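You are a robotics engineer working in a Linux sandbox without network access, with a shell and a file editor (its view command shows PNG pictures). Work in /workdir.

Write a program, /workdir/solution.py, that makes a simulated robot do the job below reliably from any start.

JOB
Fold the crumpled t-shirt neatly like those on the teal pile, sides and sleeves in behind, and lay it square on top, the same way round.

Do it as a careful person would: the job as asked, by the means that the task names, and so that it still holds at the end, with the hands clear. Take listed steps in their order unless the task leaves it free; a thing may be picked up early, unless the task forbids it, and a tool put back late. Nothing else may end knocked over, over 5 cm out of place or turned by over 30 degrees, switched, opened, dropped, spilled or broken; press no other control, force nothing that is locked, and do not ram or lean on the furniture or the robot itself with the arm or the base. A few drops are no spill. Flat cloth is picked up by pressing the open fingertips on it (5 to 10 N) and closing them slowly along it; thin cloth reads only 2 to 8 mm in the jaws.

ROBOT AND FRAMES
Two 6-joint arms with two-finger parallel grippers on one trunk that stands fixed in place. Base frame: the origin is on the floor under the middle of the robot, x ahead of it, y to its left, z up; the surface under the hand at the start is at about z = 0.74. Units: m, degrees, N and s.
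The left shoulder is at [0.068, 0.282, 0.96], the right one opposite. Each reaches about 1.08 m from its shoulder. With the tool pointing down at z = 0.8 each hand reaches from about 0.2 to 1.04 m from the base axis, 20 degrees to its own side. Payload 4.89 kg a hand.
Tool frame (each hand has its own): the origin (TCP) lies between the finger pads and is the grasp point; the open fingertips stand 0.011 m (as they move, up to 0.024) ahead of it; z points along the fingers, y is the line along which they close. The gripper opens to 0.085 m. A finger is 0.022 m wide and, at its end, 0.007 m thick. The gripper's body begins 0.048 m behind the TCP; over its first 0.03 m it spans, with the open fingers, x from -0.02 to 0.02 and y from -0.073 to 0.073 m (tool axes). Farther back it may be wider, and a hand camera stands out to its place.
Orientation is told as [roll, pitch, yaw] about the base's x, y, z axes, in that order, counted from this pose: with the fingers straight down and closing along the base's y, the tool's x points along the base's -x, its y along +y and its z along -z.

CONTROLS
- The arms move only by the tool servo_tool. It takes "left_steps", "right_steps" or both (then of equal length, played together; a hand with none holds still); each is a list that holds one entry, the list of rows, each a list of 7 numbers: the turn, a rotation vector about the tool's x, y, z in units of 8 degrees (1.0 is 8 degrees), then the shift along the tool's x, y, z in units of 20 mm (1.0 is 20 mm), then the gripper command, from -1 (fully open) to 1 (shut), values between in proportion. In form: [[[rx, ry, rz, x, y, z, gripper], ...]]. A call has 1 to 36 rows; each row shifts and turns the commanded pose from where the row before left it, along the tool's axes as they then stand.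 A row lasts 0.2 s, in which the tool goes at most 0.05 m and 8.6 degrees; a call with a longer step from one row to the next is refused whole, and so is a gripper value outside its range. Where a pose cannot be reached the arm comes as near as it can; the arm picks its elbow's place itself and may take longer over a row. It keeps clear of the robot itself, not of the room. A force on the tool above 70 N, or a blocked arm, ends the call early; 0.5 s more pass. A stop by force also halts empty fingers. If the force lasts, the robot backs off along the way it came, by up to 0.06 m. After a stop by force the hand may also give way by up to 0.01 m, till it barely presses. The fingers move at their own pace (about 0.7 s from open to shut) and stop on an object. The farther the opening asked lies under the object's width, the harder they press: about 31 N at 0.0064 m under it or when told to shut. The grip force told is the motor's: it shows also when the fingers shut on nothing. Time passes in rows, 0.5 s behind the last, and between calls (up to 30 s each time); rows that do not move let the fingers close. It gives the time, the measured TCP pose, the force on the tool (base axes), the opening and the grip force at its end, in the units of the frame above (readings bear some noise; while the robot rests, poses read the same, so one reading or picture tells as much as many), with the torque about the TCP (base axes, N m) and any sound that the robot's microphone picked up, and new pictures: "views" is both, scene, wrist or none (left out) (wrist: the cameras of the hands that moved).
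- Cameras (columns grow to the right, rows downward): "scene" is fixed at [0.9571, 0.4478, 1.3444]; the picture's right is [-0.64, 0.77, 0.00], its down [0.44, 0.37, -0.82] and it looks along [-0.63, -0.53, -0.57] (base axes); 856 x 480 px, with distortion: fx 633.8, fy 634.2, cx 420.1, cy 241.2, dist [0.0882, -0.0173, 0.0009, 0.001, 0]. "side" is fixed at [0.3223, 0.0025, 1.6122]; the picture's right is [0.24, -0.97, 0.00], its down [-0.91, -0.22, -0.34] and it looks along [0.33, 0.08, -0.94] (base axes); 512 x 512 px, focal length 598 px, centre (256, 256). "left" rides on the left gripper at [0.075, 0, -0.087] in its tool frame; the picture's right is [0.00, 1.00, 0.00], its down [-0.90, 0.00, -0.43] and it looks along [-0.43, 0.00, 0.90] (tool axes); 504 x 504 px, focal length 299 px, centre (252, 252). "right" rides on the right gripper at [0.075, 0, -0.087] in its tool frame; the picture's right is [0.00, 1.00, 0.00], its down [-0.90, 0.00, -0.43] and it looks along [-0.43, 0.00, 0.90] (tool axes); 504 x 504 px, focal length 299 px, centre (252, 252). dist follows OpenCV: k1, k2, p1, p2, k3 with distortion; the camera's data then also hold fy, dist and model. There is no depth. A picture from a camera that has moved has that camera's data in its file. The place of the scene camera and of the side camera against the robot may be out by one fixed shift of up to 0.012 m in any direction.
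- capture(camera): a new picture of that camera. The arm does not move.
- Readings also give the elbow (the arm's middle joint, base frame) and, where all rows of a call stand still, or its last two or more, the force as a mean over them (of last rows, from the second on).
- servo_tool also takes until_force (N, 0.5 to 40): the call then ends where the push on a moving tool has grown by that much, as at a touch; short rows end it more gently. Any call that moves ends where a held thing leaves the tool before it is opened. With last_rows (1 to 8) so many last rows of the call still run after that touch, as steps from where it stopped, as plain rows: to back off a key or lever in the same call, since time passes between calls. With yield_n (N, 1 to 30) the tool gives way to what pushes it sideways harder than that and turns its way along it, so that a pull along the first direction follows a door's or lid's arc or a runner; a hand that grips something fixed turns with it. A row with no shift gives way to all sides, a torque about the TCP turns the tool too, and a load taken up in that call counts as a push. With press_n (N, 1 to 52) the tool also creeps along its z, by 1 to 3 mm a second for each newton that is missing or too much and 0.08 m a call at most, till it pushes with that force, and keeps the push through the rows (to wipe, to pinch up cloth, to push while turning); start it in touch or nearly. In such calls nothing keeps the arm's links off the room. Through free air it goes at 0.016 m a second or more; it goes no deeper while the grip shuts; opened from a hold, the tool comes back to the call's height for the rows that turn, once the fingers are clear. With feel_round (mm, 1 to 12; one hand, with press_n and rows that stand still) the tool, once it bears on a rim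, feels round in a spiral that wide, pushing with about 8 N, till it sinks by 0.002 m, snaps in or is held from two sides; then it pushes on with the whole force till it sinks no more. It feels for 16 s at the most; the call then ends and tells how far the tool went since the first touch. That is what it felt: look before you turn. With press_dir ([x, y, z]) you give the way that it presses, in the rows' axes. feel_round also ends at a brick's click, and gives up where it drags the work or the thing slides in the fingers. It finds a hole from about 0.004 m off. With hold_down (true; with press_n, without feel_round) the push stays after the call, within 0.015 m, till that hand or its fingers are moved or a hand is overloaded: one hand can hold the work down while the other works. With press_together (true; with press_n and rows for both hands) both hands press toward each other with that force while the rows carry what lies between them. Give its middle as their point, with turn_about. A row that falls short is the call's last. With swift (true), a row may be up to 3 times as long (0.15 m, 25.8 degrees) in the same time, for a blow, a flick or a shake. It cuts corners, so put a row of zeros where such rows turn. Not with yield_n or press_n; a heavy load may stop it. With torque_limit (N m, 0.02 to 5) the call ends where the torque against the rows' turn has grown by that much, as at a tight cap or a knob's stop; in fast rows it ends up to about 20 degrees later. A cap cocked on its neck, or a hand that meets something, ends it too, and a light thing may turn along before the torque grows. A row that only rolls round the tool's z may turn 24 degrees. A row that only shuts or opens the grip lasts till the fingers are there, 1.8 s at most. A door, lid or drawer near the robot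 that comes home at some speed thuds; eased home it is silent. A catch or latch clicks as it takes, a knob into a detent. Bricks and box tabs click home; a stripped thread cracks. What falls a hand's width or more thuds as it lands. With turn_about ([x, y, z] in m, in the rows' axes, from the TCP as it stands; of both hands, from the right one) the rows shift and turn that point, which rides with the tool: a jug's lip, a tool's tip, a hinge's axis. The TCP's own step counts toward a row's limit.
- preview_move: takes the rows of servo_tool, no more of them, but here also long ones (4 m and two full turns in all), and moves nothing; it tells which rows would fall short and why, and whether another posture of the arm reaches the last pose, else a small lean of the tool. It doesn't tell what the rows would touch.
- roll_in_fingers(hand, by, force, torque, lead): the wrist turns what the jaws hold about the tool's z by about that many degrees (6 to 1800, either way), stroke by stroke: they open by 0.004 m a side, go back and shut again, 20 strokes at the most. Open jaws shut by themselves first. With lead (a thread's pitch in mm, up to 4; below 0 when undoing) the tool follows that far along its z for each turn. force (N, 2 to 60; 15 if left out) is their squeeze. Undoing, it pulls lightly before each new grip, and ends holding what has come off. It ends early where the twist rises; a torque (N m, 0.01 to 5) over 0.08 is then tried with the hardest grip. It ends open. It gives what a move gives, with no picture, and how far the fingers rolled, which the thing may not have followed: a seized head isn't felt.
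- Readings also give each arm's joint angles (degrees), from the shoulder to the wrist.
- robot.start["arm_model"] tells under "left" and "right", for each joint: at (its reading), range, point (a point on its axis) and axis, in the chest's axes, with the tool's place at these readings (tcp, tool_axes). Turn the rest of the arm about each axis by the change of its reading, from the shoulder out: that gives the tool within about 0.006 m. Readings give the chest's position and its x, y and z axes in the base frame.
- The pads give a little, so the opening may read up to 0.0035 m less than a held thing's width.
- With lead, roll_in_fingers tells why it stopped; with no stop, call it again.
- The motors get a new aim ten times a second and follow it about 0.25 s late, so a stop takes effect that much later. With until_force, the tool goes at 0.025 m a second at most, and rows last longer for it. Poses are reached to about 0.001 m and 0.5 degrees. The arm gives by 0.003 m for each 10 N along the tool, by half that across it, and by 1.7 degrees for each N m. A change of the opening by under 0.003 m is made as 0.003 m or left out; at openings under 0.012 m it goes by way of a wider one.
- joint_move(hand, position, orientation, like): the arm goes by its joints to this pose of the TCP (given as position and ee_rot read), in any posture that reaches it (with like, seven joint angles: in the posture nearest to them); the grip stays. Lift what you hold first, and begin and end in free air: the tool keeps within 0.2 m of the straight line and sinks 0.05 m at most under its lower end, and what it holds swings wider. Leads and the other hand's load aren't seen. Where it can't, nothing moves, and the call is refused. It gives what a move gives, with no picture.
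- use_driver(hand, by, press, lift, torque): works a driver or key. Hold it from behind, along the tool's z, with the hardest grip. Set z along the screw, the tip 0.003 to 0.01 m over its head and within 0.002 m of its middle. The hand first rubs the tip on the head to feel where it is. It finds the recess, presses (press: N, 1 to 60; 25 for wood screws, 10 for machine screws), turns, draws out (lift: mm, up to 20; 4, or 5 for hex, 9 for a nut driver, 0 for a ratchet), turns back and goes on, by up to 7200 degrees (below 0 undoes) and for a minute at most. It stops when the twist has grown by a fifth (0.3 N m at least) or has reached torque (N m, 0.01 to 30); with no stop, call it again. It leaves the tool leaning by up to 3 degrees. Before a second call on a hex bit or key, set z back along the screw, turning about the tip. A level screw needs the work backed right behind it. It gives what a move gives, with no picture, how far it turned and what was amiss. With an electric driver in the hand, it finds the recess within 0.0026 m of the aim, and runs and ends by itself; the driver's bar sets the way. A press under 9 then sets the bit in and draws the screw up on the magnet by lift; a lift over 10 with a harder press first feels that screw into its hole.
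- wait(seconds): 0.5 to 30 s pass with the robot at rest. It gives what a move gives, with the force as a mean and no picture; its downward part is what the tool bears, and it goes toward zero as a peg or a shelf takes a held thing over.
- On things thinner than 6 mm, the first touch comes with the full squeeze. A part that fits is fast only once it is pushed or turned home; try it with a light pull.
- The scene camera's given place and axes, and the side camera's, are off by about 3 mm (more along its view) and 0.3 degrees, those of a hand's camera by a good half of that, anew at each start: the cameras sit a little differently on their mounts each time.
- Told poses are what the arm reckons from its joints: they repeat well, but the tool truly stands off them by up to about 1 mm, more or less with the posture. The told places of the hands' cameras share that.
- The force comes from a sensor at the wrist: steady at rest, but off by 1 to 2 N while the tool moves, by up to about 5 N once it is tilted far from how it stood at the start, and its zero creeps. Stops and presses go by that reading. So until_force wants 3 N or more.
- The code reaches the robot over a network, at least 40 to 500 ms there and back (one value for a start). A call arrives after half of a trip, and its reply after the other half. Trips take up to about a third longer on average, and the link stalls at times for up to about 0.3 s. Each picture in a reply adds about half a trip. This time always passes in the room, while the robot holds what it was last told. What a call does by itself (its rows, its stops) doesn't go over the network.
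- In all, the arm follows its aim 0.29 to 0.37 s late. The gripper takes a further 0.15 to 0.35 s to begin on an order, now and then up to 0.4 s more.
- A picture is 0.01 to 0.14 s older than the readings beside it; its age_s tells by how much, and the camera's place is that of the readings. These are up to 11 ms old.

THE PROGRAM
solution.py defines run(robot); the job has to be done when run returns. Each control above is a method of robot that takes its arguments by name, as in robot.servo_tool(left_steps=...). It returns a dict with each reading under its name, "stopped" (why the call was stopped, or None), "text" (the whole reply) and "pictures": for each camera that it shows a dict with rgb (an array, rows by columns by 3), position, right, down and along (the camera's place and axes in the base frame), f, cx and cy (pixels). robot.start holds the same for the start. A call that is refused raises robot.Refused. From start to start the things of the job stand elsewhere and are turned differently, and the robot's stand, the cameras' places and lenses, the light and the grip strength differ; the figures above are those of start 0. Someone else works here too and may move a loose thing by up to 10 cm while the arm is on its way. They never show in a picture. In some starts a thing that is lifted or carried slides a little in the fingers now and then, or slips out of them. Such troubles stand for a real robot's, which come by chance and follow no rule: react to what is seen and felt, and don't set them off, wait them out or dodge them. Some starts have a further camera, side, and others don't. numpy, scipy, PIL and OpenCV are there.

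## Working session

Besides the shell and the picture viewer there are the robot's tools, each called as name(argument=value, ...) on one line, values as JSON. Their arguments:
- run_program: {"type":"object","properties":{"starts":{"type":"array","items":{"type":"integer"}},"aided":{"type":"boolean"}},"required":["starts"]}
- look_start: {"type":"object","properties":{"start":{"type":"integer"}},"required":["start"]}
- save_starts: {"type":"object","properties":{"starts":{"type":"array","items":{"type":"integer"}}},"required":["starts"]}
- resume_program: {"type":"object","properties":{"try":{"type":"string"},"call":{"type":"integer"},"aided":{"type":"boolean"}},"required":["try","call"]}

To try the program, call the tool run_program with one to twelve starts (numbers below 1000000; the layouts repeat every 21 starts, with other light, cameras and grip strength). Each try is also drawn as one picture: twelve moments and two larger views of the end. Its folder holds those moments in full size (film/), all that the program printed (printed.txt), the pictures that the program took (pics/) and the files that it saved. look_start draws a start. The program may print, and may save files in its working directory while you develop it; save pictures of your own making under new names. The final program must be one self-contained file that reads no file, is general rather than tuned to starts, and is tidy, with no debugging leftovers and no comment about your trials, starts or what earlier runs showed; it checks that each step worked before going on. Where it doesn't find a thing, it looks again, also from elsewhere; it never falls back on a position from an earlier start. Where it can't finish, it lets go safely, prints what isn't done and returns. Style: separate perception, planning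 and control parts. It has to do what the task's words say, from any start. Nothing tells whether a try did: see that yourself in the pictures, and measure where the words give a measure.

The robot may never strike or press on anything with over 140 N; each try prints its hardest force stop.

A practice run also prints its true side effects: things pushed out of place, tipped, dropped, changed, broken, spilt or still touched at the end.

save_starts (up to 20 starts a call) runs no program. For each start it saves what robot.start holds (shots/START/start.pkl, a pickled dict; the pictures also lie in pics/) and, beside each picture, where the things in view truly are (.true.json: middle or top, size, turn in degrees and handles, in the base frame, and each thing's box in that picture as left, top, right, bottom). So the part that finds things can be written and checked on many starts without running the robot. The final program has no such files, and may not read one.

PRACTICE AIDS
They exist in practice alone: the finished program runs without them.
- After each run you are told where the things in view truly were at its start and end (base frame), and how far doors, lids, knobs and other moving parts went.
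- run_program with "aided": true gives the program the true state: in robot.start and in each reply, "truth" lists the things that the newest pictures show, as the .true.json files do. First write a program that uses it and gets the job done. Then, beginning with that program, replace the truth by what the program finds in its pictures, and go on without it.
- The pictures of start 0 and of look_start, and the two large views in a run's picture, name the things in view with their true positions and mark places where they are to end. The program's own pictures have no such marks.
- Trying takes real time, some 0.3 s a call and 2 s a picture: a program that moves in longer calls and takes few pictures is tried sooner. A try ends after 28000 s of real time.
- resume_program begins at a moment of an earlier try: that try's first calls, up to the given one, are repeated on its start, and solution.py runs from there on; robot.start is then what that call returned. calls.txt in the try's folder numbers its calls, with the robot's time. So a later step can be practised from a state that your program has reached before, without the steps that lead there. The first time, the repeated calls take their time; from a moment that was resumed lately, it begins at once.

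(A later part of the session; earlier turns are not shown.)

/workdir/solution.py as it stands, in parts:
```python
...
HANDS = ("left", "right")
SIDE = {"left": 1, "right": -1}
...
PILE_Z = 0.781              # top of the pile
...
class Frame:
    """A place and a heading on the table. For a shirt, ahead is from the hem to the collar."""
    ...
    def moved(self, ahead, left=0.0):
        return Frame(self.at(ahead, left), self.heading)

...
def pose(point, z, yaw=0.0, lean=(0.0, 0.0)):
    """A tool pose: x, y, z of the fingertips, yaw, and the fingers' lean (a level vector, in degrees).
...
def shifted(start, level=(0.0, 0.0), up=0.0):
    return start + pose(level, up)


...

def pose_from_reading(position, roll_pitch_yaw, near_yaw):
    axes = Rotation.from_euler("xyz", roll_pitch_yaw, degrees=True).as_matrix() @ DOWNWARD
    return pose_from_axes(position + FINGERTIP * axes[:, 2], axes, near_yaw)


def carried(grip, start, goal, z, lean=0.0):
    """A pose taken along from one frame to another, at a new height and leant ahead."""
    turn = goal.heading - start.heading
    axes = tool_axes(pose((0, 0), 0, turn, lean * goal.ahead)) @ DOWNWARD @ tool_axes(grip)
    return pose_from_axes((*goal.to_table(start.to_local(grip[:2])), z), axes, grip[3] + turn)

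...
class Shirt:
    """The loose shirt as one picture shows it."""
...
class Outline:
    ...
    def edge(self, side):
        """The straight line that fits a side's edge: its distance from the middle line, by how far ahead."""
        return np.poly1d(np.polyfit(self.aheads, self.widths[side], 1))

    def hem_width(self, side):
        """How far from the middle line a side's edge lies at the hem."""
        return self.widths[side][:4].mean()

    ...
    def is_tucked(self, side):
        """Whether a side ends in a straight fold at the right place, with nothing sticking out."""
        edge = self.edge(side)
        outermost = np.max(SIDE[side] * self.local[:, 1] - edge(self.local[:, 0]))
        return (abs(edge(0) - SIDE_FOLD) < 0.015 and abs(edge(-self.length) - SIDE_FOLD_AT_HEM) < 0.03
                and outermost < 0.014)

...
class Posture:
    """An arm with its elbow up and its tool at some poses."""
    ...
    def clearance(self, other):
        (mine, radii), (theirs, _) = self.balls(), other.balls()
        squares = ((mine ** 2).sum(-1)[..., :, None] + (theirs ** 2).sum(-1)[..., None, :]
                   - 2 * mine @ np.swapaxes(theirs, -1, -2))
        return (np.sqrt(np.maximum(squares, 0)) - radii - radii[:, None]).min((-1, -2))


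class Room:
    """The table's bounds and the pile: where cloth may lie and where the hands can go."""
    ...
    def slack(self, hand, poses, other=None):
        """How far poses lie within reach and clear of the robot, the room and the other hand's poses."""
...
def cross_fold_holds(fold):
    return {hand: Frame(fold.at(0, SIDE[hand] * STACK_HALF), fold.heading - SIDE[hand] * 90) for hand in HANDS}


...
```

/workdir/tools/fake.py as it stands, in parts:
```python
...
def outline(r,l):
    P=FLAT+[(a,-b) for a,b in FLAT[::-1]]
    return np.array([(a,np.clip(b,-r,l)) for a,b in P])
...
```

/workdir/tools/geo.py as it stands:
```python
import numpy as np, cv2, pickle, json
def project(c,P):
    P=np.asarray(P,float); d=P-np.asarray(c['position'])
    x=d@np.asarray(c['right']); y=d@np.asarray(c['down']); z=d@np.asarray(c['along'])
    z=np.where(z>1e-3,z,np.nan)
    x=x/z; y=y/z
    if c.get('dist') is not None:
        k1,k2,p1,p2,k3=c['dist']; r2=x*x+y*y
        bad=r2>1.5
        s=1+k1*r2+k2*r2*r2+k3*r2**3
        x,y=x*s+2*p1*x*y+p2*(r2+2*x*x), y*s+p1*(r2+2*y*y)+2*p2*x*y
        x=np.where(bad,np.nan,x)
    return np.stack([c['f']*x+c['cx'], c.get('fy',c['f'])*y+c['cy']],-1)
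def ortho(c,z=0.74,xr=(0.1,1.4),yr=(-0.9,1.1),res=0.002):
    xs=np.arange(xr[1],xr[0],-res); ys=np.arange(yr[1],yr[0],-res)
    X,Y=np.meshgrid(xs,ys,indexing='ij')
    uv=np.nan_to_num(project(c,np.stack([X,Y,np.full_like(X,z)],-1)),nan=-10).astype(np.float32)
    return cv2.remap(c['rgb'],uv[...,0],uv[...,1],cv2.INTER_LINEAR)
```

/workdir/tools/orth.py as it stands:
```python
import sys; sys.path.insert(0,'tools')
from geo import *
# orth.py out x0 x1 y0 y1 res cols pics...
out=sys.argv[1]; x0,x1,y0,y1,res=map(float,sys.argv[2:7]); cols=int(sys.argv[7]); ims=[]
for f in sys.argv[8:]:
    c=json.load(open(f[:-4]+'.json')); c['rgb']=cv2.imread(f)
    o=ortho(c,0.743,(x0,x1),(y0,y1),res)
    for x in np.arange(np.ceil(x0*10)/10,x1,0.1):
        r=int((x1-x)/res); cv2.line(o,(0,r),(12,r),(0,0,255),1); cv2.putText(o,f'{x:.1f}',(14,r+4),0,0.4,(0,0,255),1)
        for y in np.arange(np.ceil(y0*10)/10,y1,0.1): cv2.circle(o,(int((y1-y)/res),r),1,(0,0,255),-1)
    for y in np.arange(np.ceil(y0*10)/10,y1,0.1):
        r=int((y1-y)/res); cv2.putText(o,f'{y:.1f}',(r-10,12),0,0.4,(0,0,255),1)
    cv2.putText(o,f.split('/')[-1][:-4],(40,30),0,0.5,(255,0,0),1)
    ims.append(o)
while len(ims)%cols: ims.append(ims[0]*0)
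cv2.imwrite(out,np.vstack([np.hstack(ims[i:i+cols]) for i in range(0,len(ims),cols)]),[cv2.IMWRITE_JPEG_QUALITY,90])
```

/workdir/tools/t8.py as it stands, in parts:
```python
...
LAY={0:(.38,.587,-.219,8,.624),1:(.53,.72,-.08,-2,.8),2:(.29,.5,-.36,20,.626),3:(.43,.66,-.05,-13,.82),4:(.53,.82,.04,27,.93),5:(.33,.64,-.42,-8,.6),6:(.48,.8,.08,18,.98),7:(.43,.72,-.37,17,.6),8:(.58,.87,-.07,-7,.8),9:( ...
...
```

```bash
cd /workdir && grep -i -B1 -A6 "preview\|row" runs/013_start0/printed.txt | head -60 | cut -c1-500; head -c 2500 runs/015_start0/printed.txt; grep -n "preview" tools/*.py | cut -c1-200
```

```text
{'left': {'at': [-3.44, 9.51, 0.0, 99.51, 109.03, 89.97, -3.42], 'range': [[-170.0, 170.0], [-95.0, 112.0], [0.0, 0.0], [2.0, 164.0], [-66.0, 273.0], [-170.0, 170.0], [-175.0, 175.0]], 'point': [[0.06, 0.42, 0.0], [0.0683, 0.2822, 0.0], [0.0683, 0.2822, 0.0], [0.1305, 0.4172, 0.4192], [0.5004, 0.4394, 0.2914], [0.508, 0.3127, 0.2914], [0.6079, 0.3186, 0.1914]], 'axis': [[0.0, 0.0, -1.0], [-0.06, 0.9982, 0.0], [0.0, 0.0, 0.0], [-0.06, 0.9982, 0.0], [0.06, -0.9982, 0.0], [0.9982, 0.06, 0.0001], [-
PREVIEW left 0.45 0 {'stopped': None, 'left hand would fall short': "row 27, 28, 29, 30, 31, 32, 33, 34, 35 (row 27: the arm would meet the robot's body; short by 0.012 m and 0.0 degrees; no clear posture reaches the last pose from here; it does with the tool turned by [11.0, 11.0, 0.0] degrees about the base axes)", 'truth': [{'name': 'teal t-shirt', 'centre': [0.633, 0.031, 0.766], 'corners': [[0.51, -0.007, 0.745], [0.656, -0.099, 0.77], [0.747, 0.07, 0.743], [0.615, 0.18, 0.748]], 'top_z': 0
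PREVIEW left 0.45 25  left hand would fall short: row 15, 16, 17, 18, 19, 20, 21, 22, 23, 24, 25, 26, 27, 28, 29, 30, 31, 32, 33, 34, 35 (row 15: the arm would meet the robot's body; short by 0.01 m and 0.0 degrees; no clear posture reaches the last pose from here)
PREVIEW left 0.45 45  left hand would fall short: row 10, 11, 12, 13, 14, 15, 16, 17, 18, 19, 20, 21, 22, 23, 24, 25, 26, 27, 28, 29, 30, 31, 32, 33, 34, 35 (row 10: the arm would meet the robot's body; short by 0.008 m and 0.0 degrees; no clear posture reaches the last pose from here)
PREVIEW left 0.3 0  left hand would fall short: row 29, 30, 31, 32, 33, 34, 35 (row 29: the arm would meet the robot's body; short by 0.005 m and 0.0 degrees; another posture of the arm reaches the last pose)
PREVIEW left 0.3 25  left hand would fall short: row 18, 19, 20, 21, 22, 23, 24, 25, 26, 27, 28, 29, 30, 31, 32, 33, 34, 35 (row 18: the arm would meet the robot's body; short by 0.013 m and 0.0 degrees; no clear posture reaches the last pose from here; it does with the tool turned by [10.0, 11.0, 4.0] degrees about the base axes)
PREVIEW left 0.3 45  left hand would fall short: row 13, 14, 15, 16, 17, 18, 19, 20, 21, 22, 23, 24, 25, 26, 27, 28, 29, 30, 31, 32, 33, 34, 35 (row 13: the arm would meet the robot's body; short by 0.008 m and 0.0 degrees; no clear posture reaches the last pose from here)
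PREVIEW left 0.1 0  every row is in reach
PREVIEW left 0.1 25  every row is in reach
PREVIEW left 0.1 45  left hand would fall short: row 32, 33, 34, 35 (row 32: the arm would meet the robot's body; short by 0.004 m and 0.0 degrees; no clear posture reaches the last pose from here; it does with the tool turned by [0.0, 30.0, 0.0] degrees about the base axes)
PREVIEW left -0.1 0  every row is in reach
PREVIEW left -0.1 25  every row is in reach
PREVIEW left -0.1 45  left hand would fall short: row 32, 33, 34, 35 (row 32: the arm would meet the robot's body; short by 0.004 m and 0.0 degrees; no clear posture reaches the last pose from here; it does with the tool turned by [0.0, 30.0, 0.0] degrees about the base axes)
PREVIEW left -0.25 0  left hand would fall short: row 1, 2 (row 1: the arm would meet the other arm; short by 0.115 m and 15.0 degrees; another posture of the arm reaches the last pose)
PREVIEW left -0.25 25  left hand would fall short: row 31, 32, 33, 34, 35 (row 31: the arm would meet the other arm; short by 0.01 m and 0.0 degrees; no clear posture reaches the last pose from here; it does with the tool turned by [0.0, 15.0, 0.0] degrees about the base axes)
PREVIEW left -0.25 45  left hand would fall short: row 22, 23, 24, 25, 26, 27, 28, 29, 30, 31, 32, 33, 34, 35 (row 22: the arm would meet the other arm; short by 0.006 m and 0.0 degrees; no clear posture reaches the last pose from here)
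PREVIEW right -0.45 0 {'stopped': None, 'right hand would fall short': "row 27, 28, 29, 30, 31, 32, 33, 34, 35 (row 27: the arm would meet the robot's body; short by 0.013 m and 0.0 degrees; no clear posture reaches the last pose from here; it does with the tool turned by [-11.0, 11.0, 0.0] degrees about the base axes)", 'truth': [{'name': 'teal t-shirt', 'centre': [0.633, 0.031, 0.766], 'corners': [[0.51, -0.007, 0.745], [0.656, -0.099, 0.77], [0.747, 0.07, 0.743], [0.615, 0.18, 0.748]], 'top_z
PREVIEW right -0.45 25  right hand would fall short: row 15, 16, 17, 18, 19, 20, 21, 22, 23, 24, 25, 26, 27, 28, 29, 30, 31, 32, 33, 34, 35 (row 15: the arm would meet the robot's body; short by 0.011 m and 0.0 degrees; no clear posture reaches the last pose from here)
PREVIEW right -0.45 45  right hand would fall short: row 10, 11, 12, 13, 14, 15, 16, 17, 18, 19, 20, 21, 22, 23, 24, 25, 26, 27, 28, 29, 30, 31, 32, 33, 34, 35 (row 10: the arm would meet the robot's body; short by 0.008 m and 0.0 degrees; no clear posture reaches the last pose from here)
PREVIEW right -0.3 0  right hand would fall short: row 29, 30, 31, 32, 33, 34, 35 (row 29: the arm would meet the robot's body; short by 0.006 m and 0.0 degrees; another posture of the arm reaches the last pose)
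PREVIEW right -0.3 25  right hand would fall short: row 17, 18, 19, 20, 21, 22, 23, 24, 25, 26, 27, 28, 29, 30, 31, 32, 33, 34, 35 (row 17: the arm would meet the robot's body; short by 0.004 m and 0.0 degrees; no clear posture reaches the last pose from here; it does with the tool turned by [-10.0, 11.0, -4.0] degrees about the base axes)
PREVIEW right -0.3 45  right hand would fall short: row 13, 14, 15, 16, 17, 18, 19, 20, 21, 22, 23, 24, 25, 26, 27, 28, 29, 30, 31, 32, 33, 34, 35 (row 13: the arm would meet the robot's body; short by 0.008 m and 0.0 degrees; no clear posture reaches the last pose from here)
PREVIEW right -0.1 0  every row is in reach
PREVIEW right -0.1 25  right hand would fall short: row 35 (row 35: the arm would meet the robot's body; short by 0.013 m and 0.0 degrees; no clear posture reaches the last pose from here; it does with the tool turned by [-10.0, 11.0, -4.0] degrees about the base axes)
PREVIEW right -0.1 45  right hand would fall short: row 32, 33, 34, 35 (row 32: the arm would meet the robot's body; short by 0.004 m and 0.0 degrees; no clear posture reaches the last pose from here; it does with the tool turned by [0.0, 30.0, 0.0] degrees about the base axes)
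PREVIEW right 0.1 0  every row is in reach
PREVIEW right 0.1 25  right hand would fall short: row 34, 35 (row 34: the arm would meet the robot's body; short by 0.004 m and 0.0 degrees; no clear posture reaches the last pose from here; it does with the tool turned by [-10.0, 11.0, -4.0] degrees about the base axes)
PREVIEW right 0.1 45  right hand would fall short: row 32, 33, 34, 35 (row 32: the arm would meet the robot's body; short by 0.005 m and 0.0 degrees; no clear posture reaches the last pose from here; it does with the tool turned by [0.0, 30.0, 0.0] degrees about the base axes)
PREVIEW right 0.3 0  right hand would fall short: row 1, 2 (row 1: the arm would meet the other arm; short by 0.04 m and 6.0 degrees; another posture of the arm reaches the last pose)
PREVIEW right 0.3 25  right hand would fall short: row 27, 28, 29, 30, 31, 32, 33, 34, 35 (row 27: the arm would meet the other arm; short by 0.012 m and 0.0 degrees; no clear posture reaches the last pose from here; it does with the tool turned by [0.0, 30.0, 0.0] degrees about the base axes)
PREVIEW right 0.3 45  right hand would fall short: row 19, 20, 21, 22, 23, 24, 25, 26, 27, 28, 29, 30, 31, 32, 33, 34, 35 (row 19: the arm would meet the other arm; short by 0.008 m and 0.0 degrees; no clear posture reaches the last pose from here)
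1798344830.6696563
every row is in reach
every row is in reach
right hand would fall short: row 27, 28, 29, 30, 31, 32, 33, 34, 35 (row 27: the arm would meet the other arm; short by 0.011 m and 0.0 degrees; another posture of the arm reaches the last pose)
every row is in reach
every row is in reach
right hand would fall short: row 17, 18, 19, 20, 21, 22, 23, 24, 25, 26, 27, 28, 29, 30, 31, 32, 33, 34, 35 (row 17: the arm would meet the other arm; short by 0.018 m and 0.0 degrees; no clear posture reaches the last pose from here; it does with the tool turned by [15.0, 1.0, 3.0] degrees about the base axes)
every row is in reach
389 200.40939712524414
tools/e11.py:17:                    r=robot.preview_move(**{h+'_steps':[rows]})
tools/p1.py:20:        try: r=robot.preview_move(left_steps=rows('left',[arms.at('left')]+[L]*n),right_steps=rows('right',P))
```

```bash
cd /workdir && grep "^LAY=" tools/t8.py; cat > tools/t18.py <<'E'
exec(open('solution.py').read())
exec([l for l in open('tools/t8.py') if l.startswith('LAY=')][0])
for k,(x0,px,py,a,w) in LAY.items():
    room=Room(x0,x0+.76,w,Frame((px,py),a)); pile=room.pile; fold=Frame((.6,.2),30); out=[]
    g={h:pose(f.origin,.743,f.heading) for h,f in cross_fold_holds(fold).items()}
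    for lean in (40,30,20,10,0):
        s=[]
        for ahead,z,sh in ((-0.06,.04,.9),(-.09,.02,1),(-.12,.03,1),(-.12,.09,1)):
            P={h:carried(shifted(g[h],SIDE[h]*.003*fold.left),fold,pile.moved(ahead),PILE_Z+z,lean*sh) for h in HANDS}
            s.append([room.slack('left',P['left']),room.slack('right',P['right']),Posture('left',P['left']).clearance(Posture('right',P['right']))])
        out.append('%d: %5.0f %4.0f %4.0f'%(lean,*(1000*np.min(s,0))))
    print('%2d'%k,(px,py,a),' | '.join(out))
E
python3 tools/t18.py
```

```text
LAY={0:(.38,.587,-.219,8,.624),1:(.53,.72,-.08,-2,.8),2:(.29,.5,-.36,20,.626),3:(.43,.66,-.05,-13,.82),4:(.53,.82,.04,27,.93),5:(.33,.64,-.42,-8,.6),6:(.48,.8,.08,18,.98),7:(.43,.72,-.37,17,.6),8:(.58,.87,-.07,-7,.8),9:(.29,.49,-.23,31,.66),10:(.44,.69,-.09,6,.78),11:(.19,.52,-.32,16,.626),12:(.48,.81,-.06,25,.83),13:(.42,.65,.01,-14,.88),14:(.54,.75,-.15,0,.72),15:(.23,.48,-.28,-9,.6),16:(.49,.68,-.08,-5,.78),17:(.53,.70,.05,-3,.93),18:(.35,.65,-.38,2,.6),19:(.38,.6,-.36,9,.6)}
 0 (0.587, -0.219, 8) 40:    84    1   38 | 30:    93   38   38 | 20:   100   79   38 | 10:   104  104   38 | 0:   105  105   38
 1 (0.72, -0.08, -2) 40:    84   84   38 | 30:    93   93   38 | 20:   100  100   38 | 10:   104  104   38 | 0:   105  105   38
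 2 (0.5, -0.36, 20) 40:    64  -53  -77 | 30:    86  -26  -40 | 20:    86    8  -22 | 10:    86   41   -8 | 0:    84   54    3
 3 (0.66, -0.05, -13) 40:    84   84   38 | 30:    93   93   38 | 20:   100  100   38 | 10:   104  104   38 | 0:   105  105   38
 4 (0.82, 0.04, 27) 40:    84   84   38 | 30:    93   93   38 | 20:   100  100   38 | 10:   104  104   38 | 0:   105   89   38
 5 (0.64, -0.42, -8) 40:    80   18   37 | 30:    61   56   38 | 20:    38   98   38 | 10:    11  104   38 | 0:   -18  105   38
 6 (0.8, 0.08, 18) 40:    84   84   38 | 30:    93   93   38 | 20:   100  100   38 | 10:   104  104   38 | 0:   105   96   38
 7 (0.72, -0.37, 17) 40:    17   53   11 | 30:     8   61   13 | 20:    -4   68   16 | 10:   -17   75   20 | 0:   -33   81   23
 8 (0.87, -0.07, -7) 40:    84   84   38 | 30:    93   93   38 | 20:   100  100   38 | 10:    89  104   38 | 0:    49  105   38
 9 (0.49, -0.23, 31) 40:    68  -52  -39 | 30:    93  -20  -17 | 20:   100   18   -3 | 10:   104   59    8 | 0:   105   71   17
10 (0.69, -0.09, 6) 40:    84   84   38 | 30:    93   93   38 | 20:   100  100   38 | 10:   104  104   38 | 0:   105  105   38
11 (0.52, -0.32, 16) 40:    82  -64  -45 | 30:    93  -29   -7 | 20:   100   10    5 | 10:   104   53   15 | 0:   105   79   22
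12 (0.81, -0.06, 25) 40:    84   84   38 | 30:    93   93   38 | 20:   100  100   38 | 10:   104  104   38 | 0:   105  105   38
13 (0.65, 0.01, -14) 40:    84   84   38 | 30:    93   93   38 | 20:   100  100   38 | 10:   104  104   38 | 0:   105  105   38
14 (0.75, -0.15, 0) 40:    84   84   38 | 30:    93   93   38 | 20:   100  100   38 | 10:   104  104   38 | 0:   105  105   38
15 (0.48, -0.28, -9) 40:    62  -91   19 | 30:    93  -67   38 | 20:   100  -35   38 | 10:   104    2   38 | 0:   105   42   38
16 (0.68, -0.08, -5) 40:    84   84   38 | 30:    93   93   38 | 20:   100  100   38 | 10:   104  104   38 | 0:   105  105   38
17 (0.7, 0.05, -3) 40:    84   84   38 | 30:    93   93   38 | 20:   100  100   38 | 10:   104  104   38 | 0:   105  105   38
18 (0.65, -0.38, 2) 40:    84   38   30 | 30:    72   75   31 | 20:    53   98   32 | 10:    31  104   33 | 0:     7  105   35
19 (0.6, -0.36, 9) 40:    84    1   12 | 30:    93   37   18 | 20:    82   77   23 | 10:    67   85   25 | 0:    49   92   28
```

```bash
cd /workdir && ls runs/026_start17/pics | grep left.png | tr '\n' ' '; grep -E "tuck_right|spread" runs/026_start17/printed.txt | cut -c1-200 | head -40
```

```text
000_left.png 001_left.png 002_left.png 004_left.png 027_left.png 029_left.png 040_left.png 042_left.png 052_left.png 053_left.png 073_left.png 075_left.png 085_left.png 086_left.png 094_left.png 095_left.png 102_left.png 103_left.png STEP spread 
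[19] work/spread/grasp t=78.0 real=484 l [0.632, 0.566, 0.868] [0, 0, -6] F1 g40.0 | r [0.6, 0.278, 0.868] [0, 0, -6] F0 g40.0 
[20] work/spread/grasp/pinch t=80.0 real=492 l [0.631, 0.567, 0.768] [0, 0, -6] F1 g40.0 | r [0.601, 0.278, 0.768] [0, 0, -6] F1 g40.0 
[21] work/spread/grasp/pinch/press t=84.3 real=523 l [0.63, 0.567, 0.766] [0, 0, -6] F6 g3.5 | r [0.602, 0.279, 0.767] [0, 0, -6] F6 g3.2 
[22] work/spread t=91.2 real=578 l [0.84, 0.535, 1.269] [6, -17, -11] F2 g3.5 | r [0.79, 0.278, 1.253] [61, -32, -29] F4 g3.2 
[23] work/spread/stretch t=94.4 real=599 l [0.84, 0.533, 1.268] [6, -17, -11] F5 g3.5 | r [0.781, 0.231, 1.253] [61, -32, -29] F2 g3.2 stopped in row 12 (right hand): the force on the tool changed by 
[24] work/spread t=101.6 real=650 l [0.627, 0.594, 0.769] [0, 0, -10] F2 g3.5 | r [0.58, 0.316, 0.77] [0, 0, -10] F5 g3.2 
[25] work/spread/unpinch/press t=104.7 real=672 l [0.627, 0.594, 0.764] [0, 0, -10] F2 g44.5 | r [0.58, 0.315, 0.764] [0, 0, -10] F2 g44.0 
[26] work/spread/unpinch t=106.2 real=678 l [0.627, 0.594, 0.845] [0, 0, -10] F1 g44.5 | r [0.579, 0.315, 0.843] [0, 0, -10] F0 g44.0 
  OUTLINE collar 0.106 length 0.233 spread True | left print 0.201 hem 0.160 min 0.162 out 0.006 tucked False | right print 0.196 hem 0.144 min 0.143 out 0.025 tucked False
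STEP tuck_right 
[28] work/tuck_right/grasp_side/grasp t=113.7 real=687 l [0.843, 0.308, 0.868] [0, 0, -10] F1 g40.5 | r [0.575, 0.361, 0.871] [6, -26, -12] F3 g40.0 
[29] work/tuck_right/grasp_side/grasp/pinch t=115.7 real=692 l [0.844, 0.31, 0.768] [0, 0, -10] F1 g40.5 | r [0.578, 0.363, 0.77] [0, -24, -10] F2 g40.0 
[30] work/tuck_right/grasp_side/grasp/pinch/press t=124.5 real=766 l [0.843, 0.31, 0.766] [0, 0, -10] F7 g3.5 | r [0.579, 0.364, 0.768] [0, -24, -10] F6 g3.5 
[31] work/tuck_right t=138.1 real=895 l [0.879, 0.656, 1.036] [-1, -6, 25] F2 g3.5 | r [0.538, 0.457, 1.03] [42, -13, 20] F3 g3.5 
[32] work/tuck_right t=142.2 real=929 l [1.004, 0.385, 0.78] [-6, -11, 26] F2 g3.5 | r [0.654, 0.221, 0.78] [0, 0, 25] F0 g3.5 
[33] work/tuck_right/release t=145.8 real=948 l [1.013, 0.362, 0.849] [-9, -16, 26] F3 g20.5 | r [0.664, 0.199, 0.85] [0, 0, 25] F1 g19.5 
  OUTLINE collar 0.110 length 0.364 spread True | left print 0.237 hem 0.176 min 0.188 out 0.037 tucked False | right print 0.092 hem 0.060 min 0.064 out 0.008 tucked False
STEP spread 
[51] work/spread/grasp t=221.2 real=1390 l [0.664, 0.485, 0.869] [0, 0, 5] F1 g40.5 | r [0.689, 0.194, 0.867] [0, 0, 5] F0 g40.5 
[52] work/spread/grasp/pinch t=223.2 real=1393 l [0.665, 0.483, 0.768] [0, 0, 5] F0 g40.5 | r [0.689, 0.195, 0.769] [0, 0, 5] F1 g40.5 
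[53] work/spread/grasp/pinch/press t=227.4 real=1416 l [0.665, 0.482, 0.766] [0, 0, 5] F7 g3.5 | r [0.689, 0.196, 0.767] [0, 0, 5] F5 g3.5 
[54] work/spread t=234.5 real=1460 l [0.84, 0.536, 1.268] [6, -17, -11] F2 g3.5 | r [0.791, 0.282, 1.254] [60, -33, -29] F3 g3.2 
[55] work/spread/stretch t=237.7 real=1473 l [0.84, 0.535, 1.268] [6, -17, -11] F4 g3.5 | r [0.782, 0.237, 1.252] [60, -33, -29] F2 g3.2 stopped in row 12 (right hand): the force on the tool changed b
[56] work/spread t=245.0 real=1505 l [0.627, 0.592, 0.768] [0, 0, -10] F2 g3.5 | r [0.579, 0.32, 0.769] [0, 0, -10] F0 g3.2 
[57] work/spread/unpinch/press t=247.8 real=1517 l [0.627, 0.592, 0.765] [0, 0, -10] F1 g44.5 | r [0.578, 0.319, 0.766] [0, 0, -10] F1 g44.0 
[58] work/spread/unpinch t=249.1 real=1523 l [0.627, 0.592, 0.844] [0, 0, -10] F1 g44.5 | r [0.578, 0.32, 0.844] [0, 0, -10] F1 g44.0 
  OUTLINE collar 0.110 length 0.211 spread True | left print 0.196 hem 0.140 min 0.144 out 0.007 tucked False | right print 0.203 hem 0.175 min 0.175 out 0.019 tucked False
STEP tuck_right 
[60] work/tuck_right/grasp_side/grasp t=256.3 real=1529 l [0.829, 0.33, 0.867] [0, 0, -10] F1 g40.5 | r [0.58, 0.352, 0.868] [5, -18, -11] F1 g39.5 
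[61] work/tuck_right/grasp_side/grasp/pinch t=258.3 real=1532 l [0.829, 0.332, 0.769] [0, 0, -10] F1 g40.5 | r [0.583, 0.355, 0.77] [0, -16, -10] F1 g39.5 
[62] work/tuck_right/grasp_side/grasp/pinch/press t=262.6 real=1558 l [0.829, 0.332, 0.766] [0, 0, -10] F7 g3.5 | r [0.584, 0.356, 0.768] [0, -16, -10] F6 g3.2 
[63] work/tuck_right t=278.4 real=1659 l [0.888, 0.639, 1.015] [-1, -6, 25] F2 g3.2 | r [0.54, 0.456, 1.01] [42, -13, 20] F3 g3.2 
[64] work/tuck_right t=282.9 real=1684 l [1.002, 0.388, 0.778] [-5, -10, 25] F2 g3.2 | r [0.655, 0.221, 0.78] [0, 0, 25] F1 g3.2 
[65] work/tuck_right/release t=286.5 real=1697 l [1.013, 0.364, 0.848] [-5, -10, 26] F2 g20.5 | r [0.666, 0.198, 0.849] [0, 0, 25] F0 g20.5 
  OUTLINE collar 0.110 length 0.363 spread True | left print 0.221 hem 0.164 min 0.178 out 0.039 tucked False | right print 0.104 hem 0.086 min 0.086 out 0.003 tucked True
  OUTLINE collar 0.107 length 0.366 spread True | left print 0.105 hem 0.107 min 0.103 out 0.003 tucked True | right print 0.110 hem 0.104 min 0.103 out 0.001 tucked True
```

```bash
cd /workdir && P=runs/026_start17/pics; python3 tools/orth.py view/a.jpg 0.5 1.1 0.12 0.72 0.0012 3 $P/027_left.png $P/040_left.png $P/052_left.png $P/073_left.png $P/085_left.png $P/094_left.png
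```

```text
(no output)
```

View /workdir/view/a.jpg

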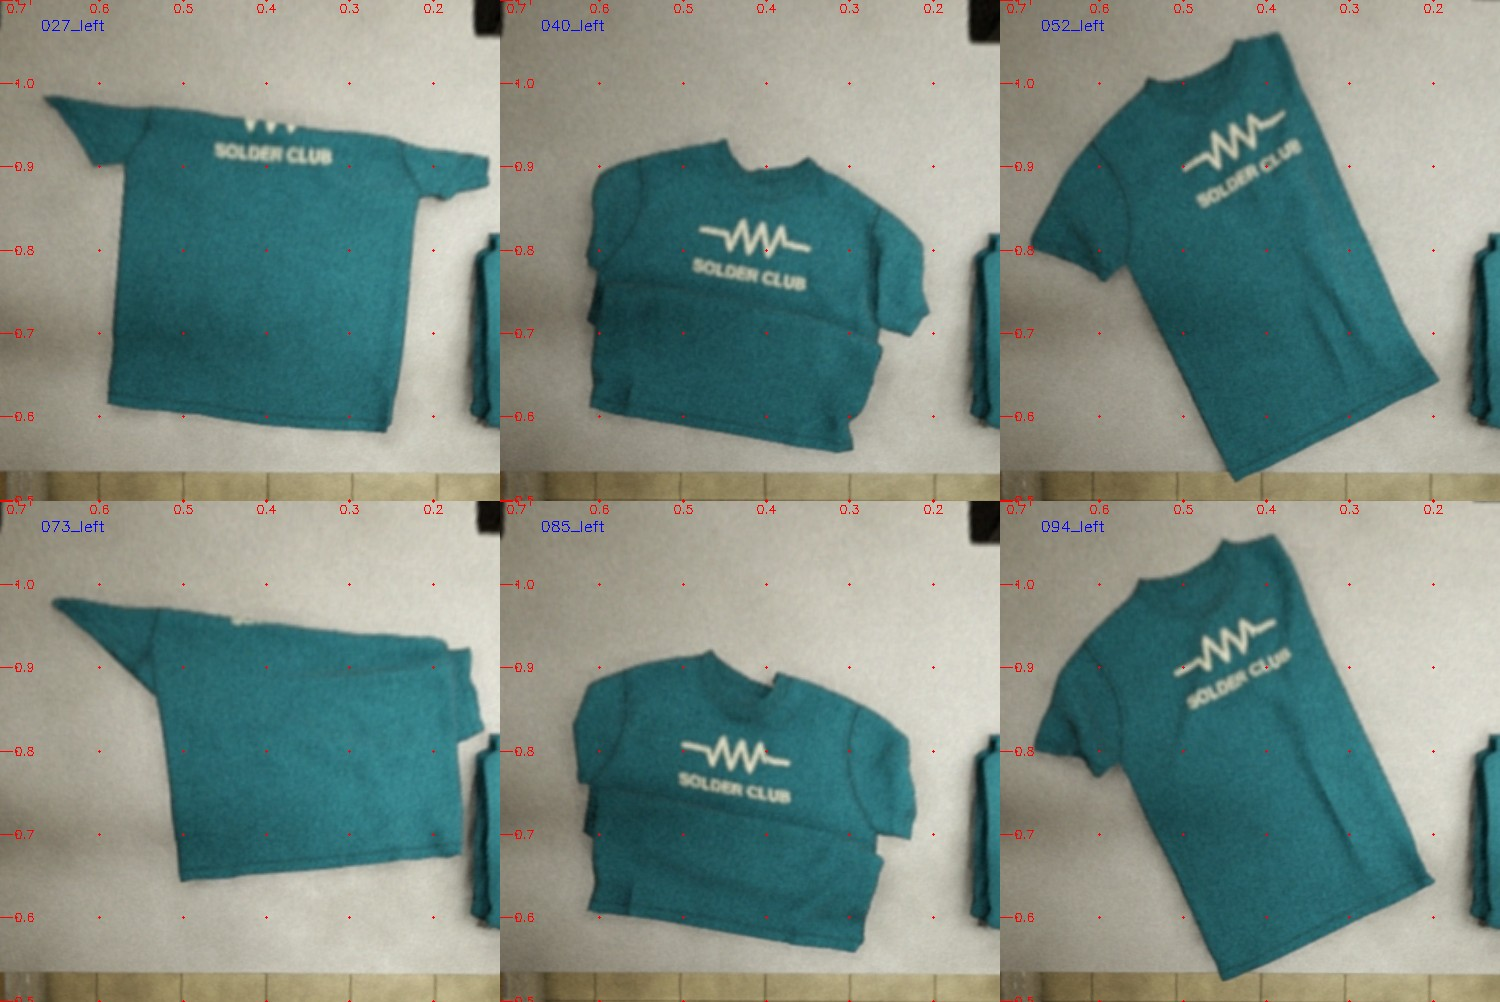

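```bash
cd /workdir && cat > tools/t19.py <<'E'
import sys,json,glob,re
exec(open('solution.py').read())
def load(f):
    c=json.load(open(f[:-4]+'.json')); c['rgb']=cv2.imread(f)[...,::-1]; return c
for run in sys.argv[1:]:
    txt=open(f'runs/{run}/printed.txt').read()
    m=re.search(r'pile \(\[([^\]]*)\], ([-\d.]+)\)',txt); pile=Frame(eval(m[1]),float(m[2])); near=float(re.search(r'ROOM (\S+)',txt)[1]) if 'ROOM ' in txt else 0
    for f in sorted(glob.glob(f'runs/{run}/pics/*_left.png'))[3:]:
        c=load(f)
        if c['position'][2]<1.3: continue
        s=Shirt(c,pile,near)
        if not(s.found and s.outline and len(s.outline.aheads)>5): continue
        o=s.outline
        print(run,f[-12:-9],'len %.3f hem %.3f'%(o.length,o.hem_width('left')+o.hem_width('right')),*['| %s %.3f %.3f out %.3f %s'%(h,o.edge(h)(0),o.edge(h)(-o.length),np.max(SIDE[h]*o.local[:,1]-o.edge(h)(o.local[:,0])),'T' if o.is_tucked(h) else '-') for h in HANDS],'spread' if o.spread_out else '')
E
python3 tools/t19.py $(cd runs; ls -d 016_* 017_* 026_*)
```

```text
016_start0 122 len 0.326 hem 0.324 | left 0.116 0.143 out 0.005 - | right 0.211 0.164 out 0.028 - spread
016_start0 131 len 0.360 hem 0.251 | left 0.223 0.143 out 0.024 - | right 0.106 0.084 out 0.003 T spread
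016_start0 138 len 0.362 hem 0.199 | left 0.103 0.114 out 0.002 T | right 0.111 0.085 out 0.001 T spread
016_start11 039 len 0.358 hem 0.332 | left 0.195 0.156 out 0.010 - | right 0.195 0.159 out 0.022 - spread
016_start11 051 len 0.361 hem 0.270 | left 0.195 0.171 out 0.006 - | right 0.096 0.091 out 0.002 T spread
016_start11 059 len 0.365 hem 0.193 | left 0.098 0.089 out 0.004 T | right 0.104 0.101 out 0.003 T spread
016_start2 040 len 0.360 hem 0.330 | left 0.207 0.161 out 0.014 - | right 0.194 0.153 out 0.009 - spread
016_start2 052 len 0.364 hem 0.275 | left 0.233 0.161 out 0.028 - | right 0.099 0.088 out 0.003 T spread
016_start2 060 len 0.367 hem 0.198 | left 0.104 0.098 out 0.001 T | right 0.100 0.099 out 0.002 T spread
016_start6 040 len 0.242 hem 0.336 | left 0.202 0.165 out 0.010 - | right 0.185 0.159 out 0.014 - spread
016_start6 052 len 0.365 hem 0.276 | left 0.232 0.172 out 0.034 - | right 0.102 0.081 out 0.004 T spread
016_start6 060 len 0.368 hem 0.196 | left 0.100 0.104 out 0.004 T | right 0.107 0.092 out 0.001 T spread
016_start7 039 len 0.360 hem 0.333 | left 0.196 0.167 out 0.010 - | right 0.191 0.151 out 0.011 - spread
016_start7 051 len 0.360 hem 0.264 | left 0.232 0.150 out 0.037 - | right 0.098 0.087 out 0.004 T spread
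016_start7 059 len 0.366 hem 0.200 | left 0.105 0.115 out 0.002 T | right 0.098 0.084 out 0.003 T spread
016_start8 041 len 0.250 hem 0.325 | left 0.199 0.161 out 0.007 - | right 0.179 0.149 out 0.024 - spread
016_start8 053 len 0.360 hem 0.277 | left 0.229 0.168 out 0.021 - | right 0.103 0.086 out 0.002 T spread
016_start8 061 len 0.365 hem 0.203 | left 0.100 0.099 out 0.004 T | right 0.107 0.102 out 0.003 T spread
017_start13 038 len 0.358 hem 0.329 | left 0.200 0.166 out 0.011 - | right 0.201 0.149 out 0.019 - spread
017_start13 048 len 0.366 hem 0.281 | left 0.238 0.168 out 0.039 - | right 0.103 0.086 out 0.001 T spread
017_start13 056 len 0.367 hem 0.195 | left 0.099 0.095 out 0.002 T | right 0.109 0.099 out 0.001 T spread
017_start17 041 len 0.229 hem 0.308 | left 0.198 0.150 out 0.008 - | right 0.202 0.149 out 0.017 - spread
017_start17 051 len 0.360 hem 0.266 | left 0.229 0.168 out 0.040 - | right 0.104 0.075 out 0.001 T spread
017_start17 061 len 0.362 hem 0.267 | left 0.229 0.168 out 0.041 - | right 0.104 0.075 out 0.002 T spread
017_start17 071 len 0.362 hem 0.266 | left 0.229 0.167 out 0.041 - | right 0.105 0.075 out 0.002 T spread
017_start17 082 len 0.362 hem 0.266 | left 0.229 0.168 out 0.040 - | right 0.104 0.074 out 0.003 T spread
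017_start17 113 len 0.207 hem 0.331 | left 0.196 0.136 out 0.004 - | right 0.174 0.185 out 0.024 - spread
017_start2 038 len 0.359 hem 0.326 | left 0.192 0.158 out 0.009 - | right 0.189 0.157 out 0.021 - spread
017_start2 048 len 0.368 hem 0.268 | left 0.225 0.167 out 0.034 - | right 0.103 0.080 out 0.002 T spread
017_start2 056 len 0.365 hem 0.192 | left 0.100 0.103 out 0.004 T | right 0.104 0.091 out 0.002 T spread
017_start4 040 len 0.205 hem 0.326 | left 0.201 0.155 out 0.008 - | right 0.191 0.156 out 0.004 - spread
017_start4 050 len 0.364 hem 0.266 | left 0.237 0.169 out 0.037 - | right 0.099 0.069 out 0.003 T spread
017_start4 058 len 0.367 hem 0.199 | left 0.103 0.111 out 0.007 T | right 0.105 0.088 out 0.002 T spread
017_start6 040 len 0.234 hem 0.332 | left 0.197 0.148 out 0.010 - | right 0.204 0.167 out 0.017 - spread
017_start6 050 len 0.360 hem 0.262 | left 0.254 0.109 out 0.084 - | right 0.101 0.042 out 0.010 - 
017_start6 084 len 0.224 hem 0.329 | left 0.195 0.143 out 0.007 - | right 0.204 0.171 out 0.019 - spread
017_start6 093 len 0.358 hem 0.249 | left 0.239 0.163 out 0.035 - | right 0.100 0.056 out 0.006 - 
017_start6 124 len 0.210 hem 0.307 | left 0.195 0.142 out 0.006 - | right 0.204 0.149 out 0.020 - spread
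017_start8 041 len 0.266 hem 0.316 | left 0.203 0.156 out 0.014 - | right 0.195 0.151 out 0.020 - spread
017_start8 051 len 0.361 hem 0.263 | left 0.236 0.161 out 0.037 - | right 0.100 0.069 out 0.006 T spread
017_start8 059 len 0.367 hem 0.204 | left 0.100 0.127 out 0.005 - | right 0.100 0.076 out 0.003 T spread
026_start13 040 len 0.361 hem 0.327 | left 0.199 0.162 out 0.010 - | right 0.200 0.151 out 0.020 - spread
026_start13 051 len 0.361 hem 0.263 | left 0.243 0.156 out 0.035 - | right 0.099 0.087 out 0.005 T spread
026_start13 059 len 0.367 hem 0.201 | left 0.098 0.107 out 0.004 T | right 0.089 0.095 out 0.003 T spread
026_start13 067 len 0.363 hem 0.183 | left 0.099 0.095 out 0.003 T | right 0.087 0.085 out 0.004 T spread
026_start17 040 len 0.233 hem 0.313 | left 0.201 0.160 out 0.006 - | right 0.196 0.144 out 0.025 - spread
026_start17 052 len 0.364 hem 0.267 | left 0.237 0.176 out 0.037 - | right 0.092 0.060 out 0.008 - spread
026_start17 085 len 0.211 hem 0.325 | left 0.196 0.140 out 0.007 - | right 0.203 0.175 out 0.019 - spread
026_start17 094 len 0.363 hem 0.272 | left 0.221 0.164 out 0.039 - | right 0.104 0.086 out 0.003 T spread
026_start17 102 len 0.366 hem 0.210 | left 0.105 0.107 out 0.003 T | right 0.110 0.104 out 0.001 T spread
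026_start2 039 len 0.356 hem 0.330 | left 0.204 0.165 out 0.012 - | right 0.193 0.152 out 0.012 - spread
026_start2 049 len 0.365 hem 0.275 | left 0.236 0.161 out 0.036 - | right 0.096 0.088 out 0.002 T spread
026_start2 057 len 0.367 hem 0.196 | left 0.101 0.096 out 0.003 T | right 0.094 0.096 out 0.002 T spread
026_start20 040 len 0.358 hem 0.320 | left 0.178 0.169 out 0.006 - | right 0.193 0.148 out 0.015 - spread
026_start20 050 len 0.363 hem 0.268 | left 0.213 0.163 out 0.021 - | right 0.095 0.092 out 0.001 T spread
026_start20 059 len 0.367 hem 0.196 | left 0.100 0.096 out 0.003 T | right 0.097 0.099 out 0.002 T spread
026_start6 038 len 0.213 hem 0.321 | left 0.212 0.164 out 0.017 - | right 0.199 0.146 out 0.030 - spread
026_start6 048 len 0.362 hem 0.269 | left 0.239 0.162 out 0.036 - | right 0.095 0.077 out 0.005 T spread
026_start6 056 len 0.368 hem 0.195 | left 0.096 0.110 out 0.002 T | right 0.106 0.083 out 0.003 T spread
026_start6 064 len 0.339 hem 0.184 | left 0.097 0.102 out 0.002 T | right 0.104 0.072 out 0.003 T spread
026_start8 041 len 0.262 hem 0.303 | left 0.185 0.169 out 0.007 - | right 0.186 0.126 out 0.009 - spread
026_start8 051 len 0.358 hem 0.263 | left 0.233 0.151 out 0.033 - | right 0.094 0.088 out 0.002 T spread
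026_start8 059 len 0.365 hem 0.193 | left 0.101 0.096 out 0.005 T | right 0.088 0.097 out 0.002 T spread
026_start8 067 len 0.325 hem 0.183 | left 0.102 0.095 out 0.002 T | right 0.087 0.086 out 0.002 T spread
```

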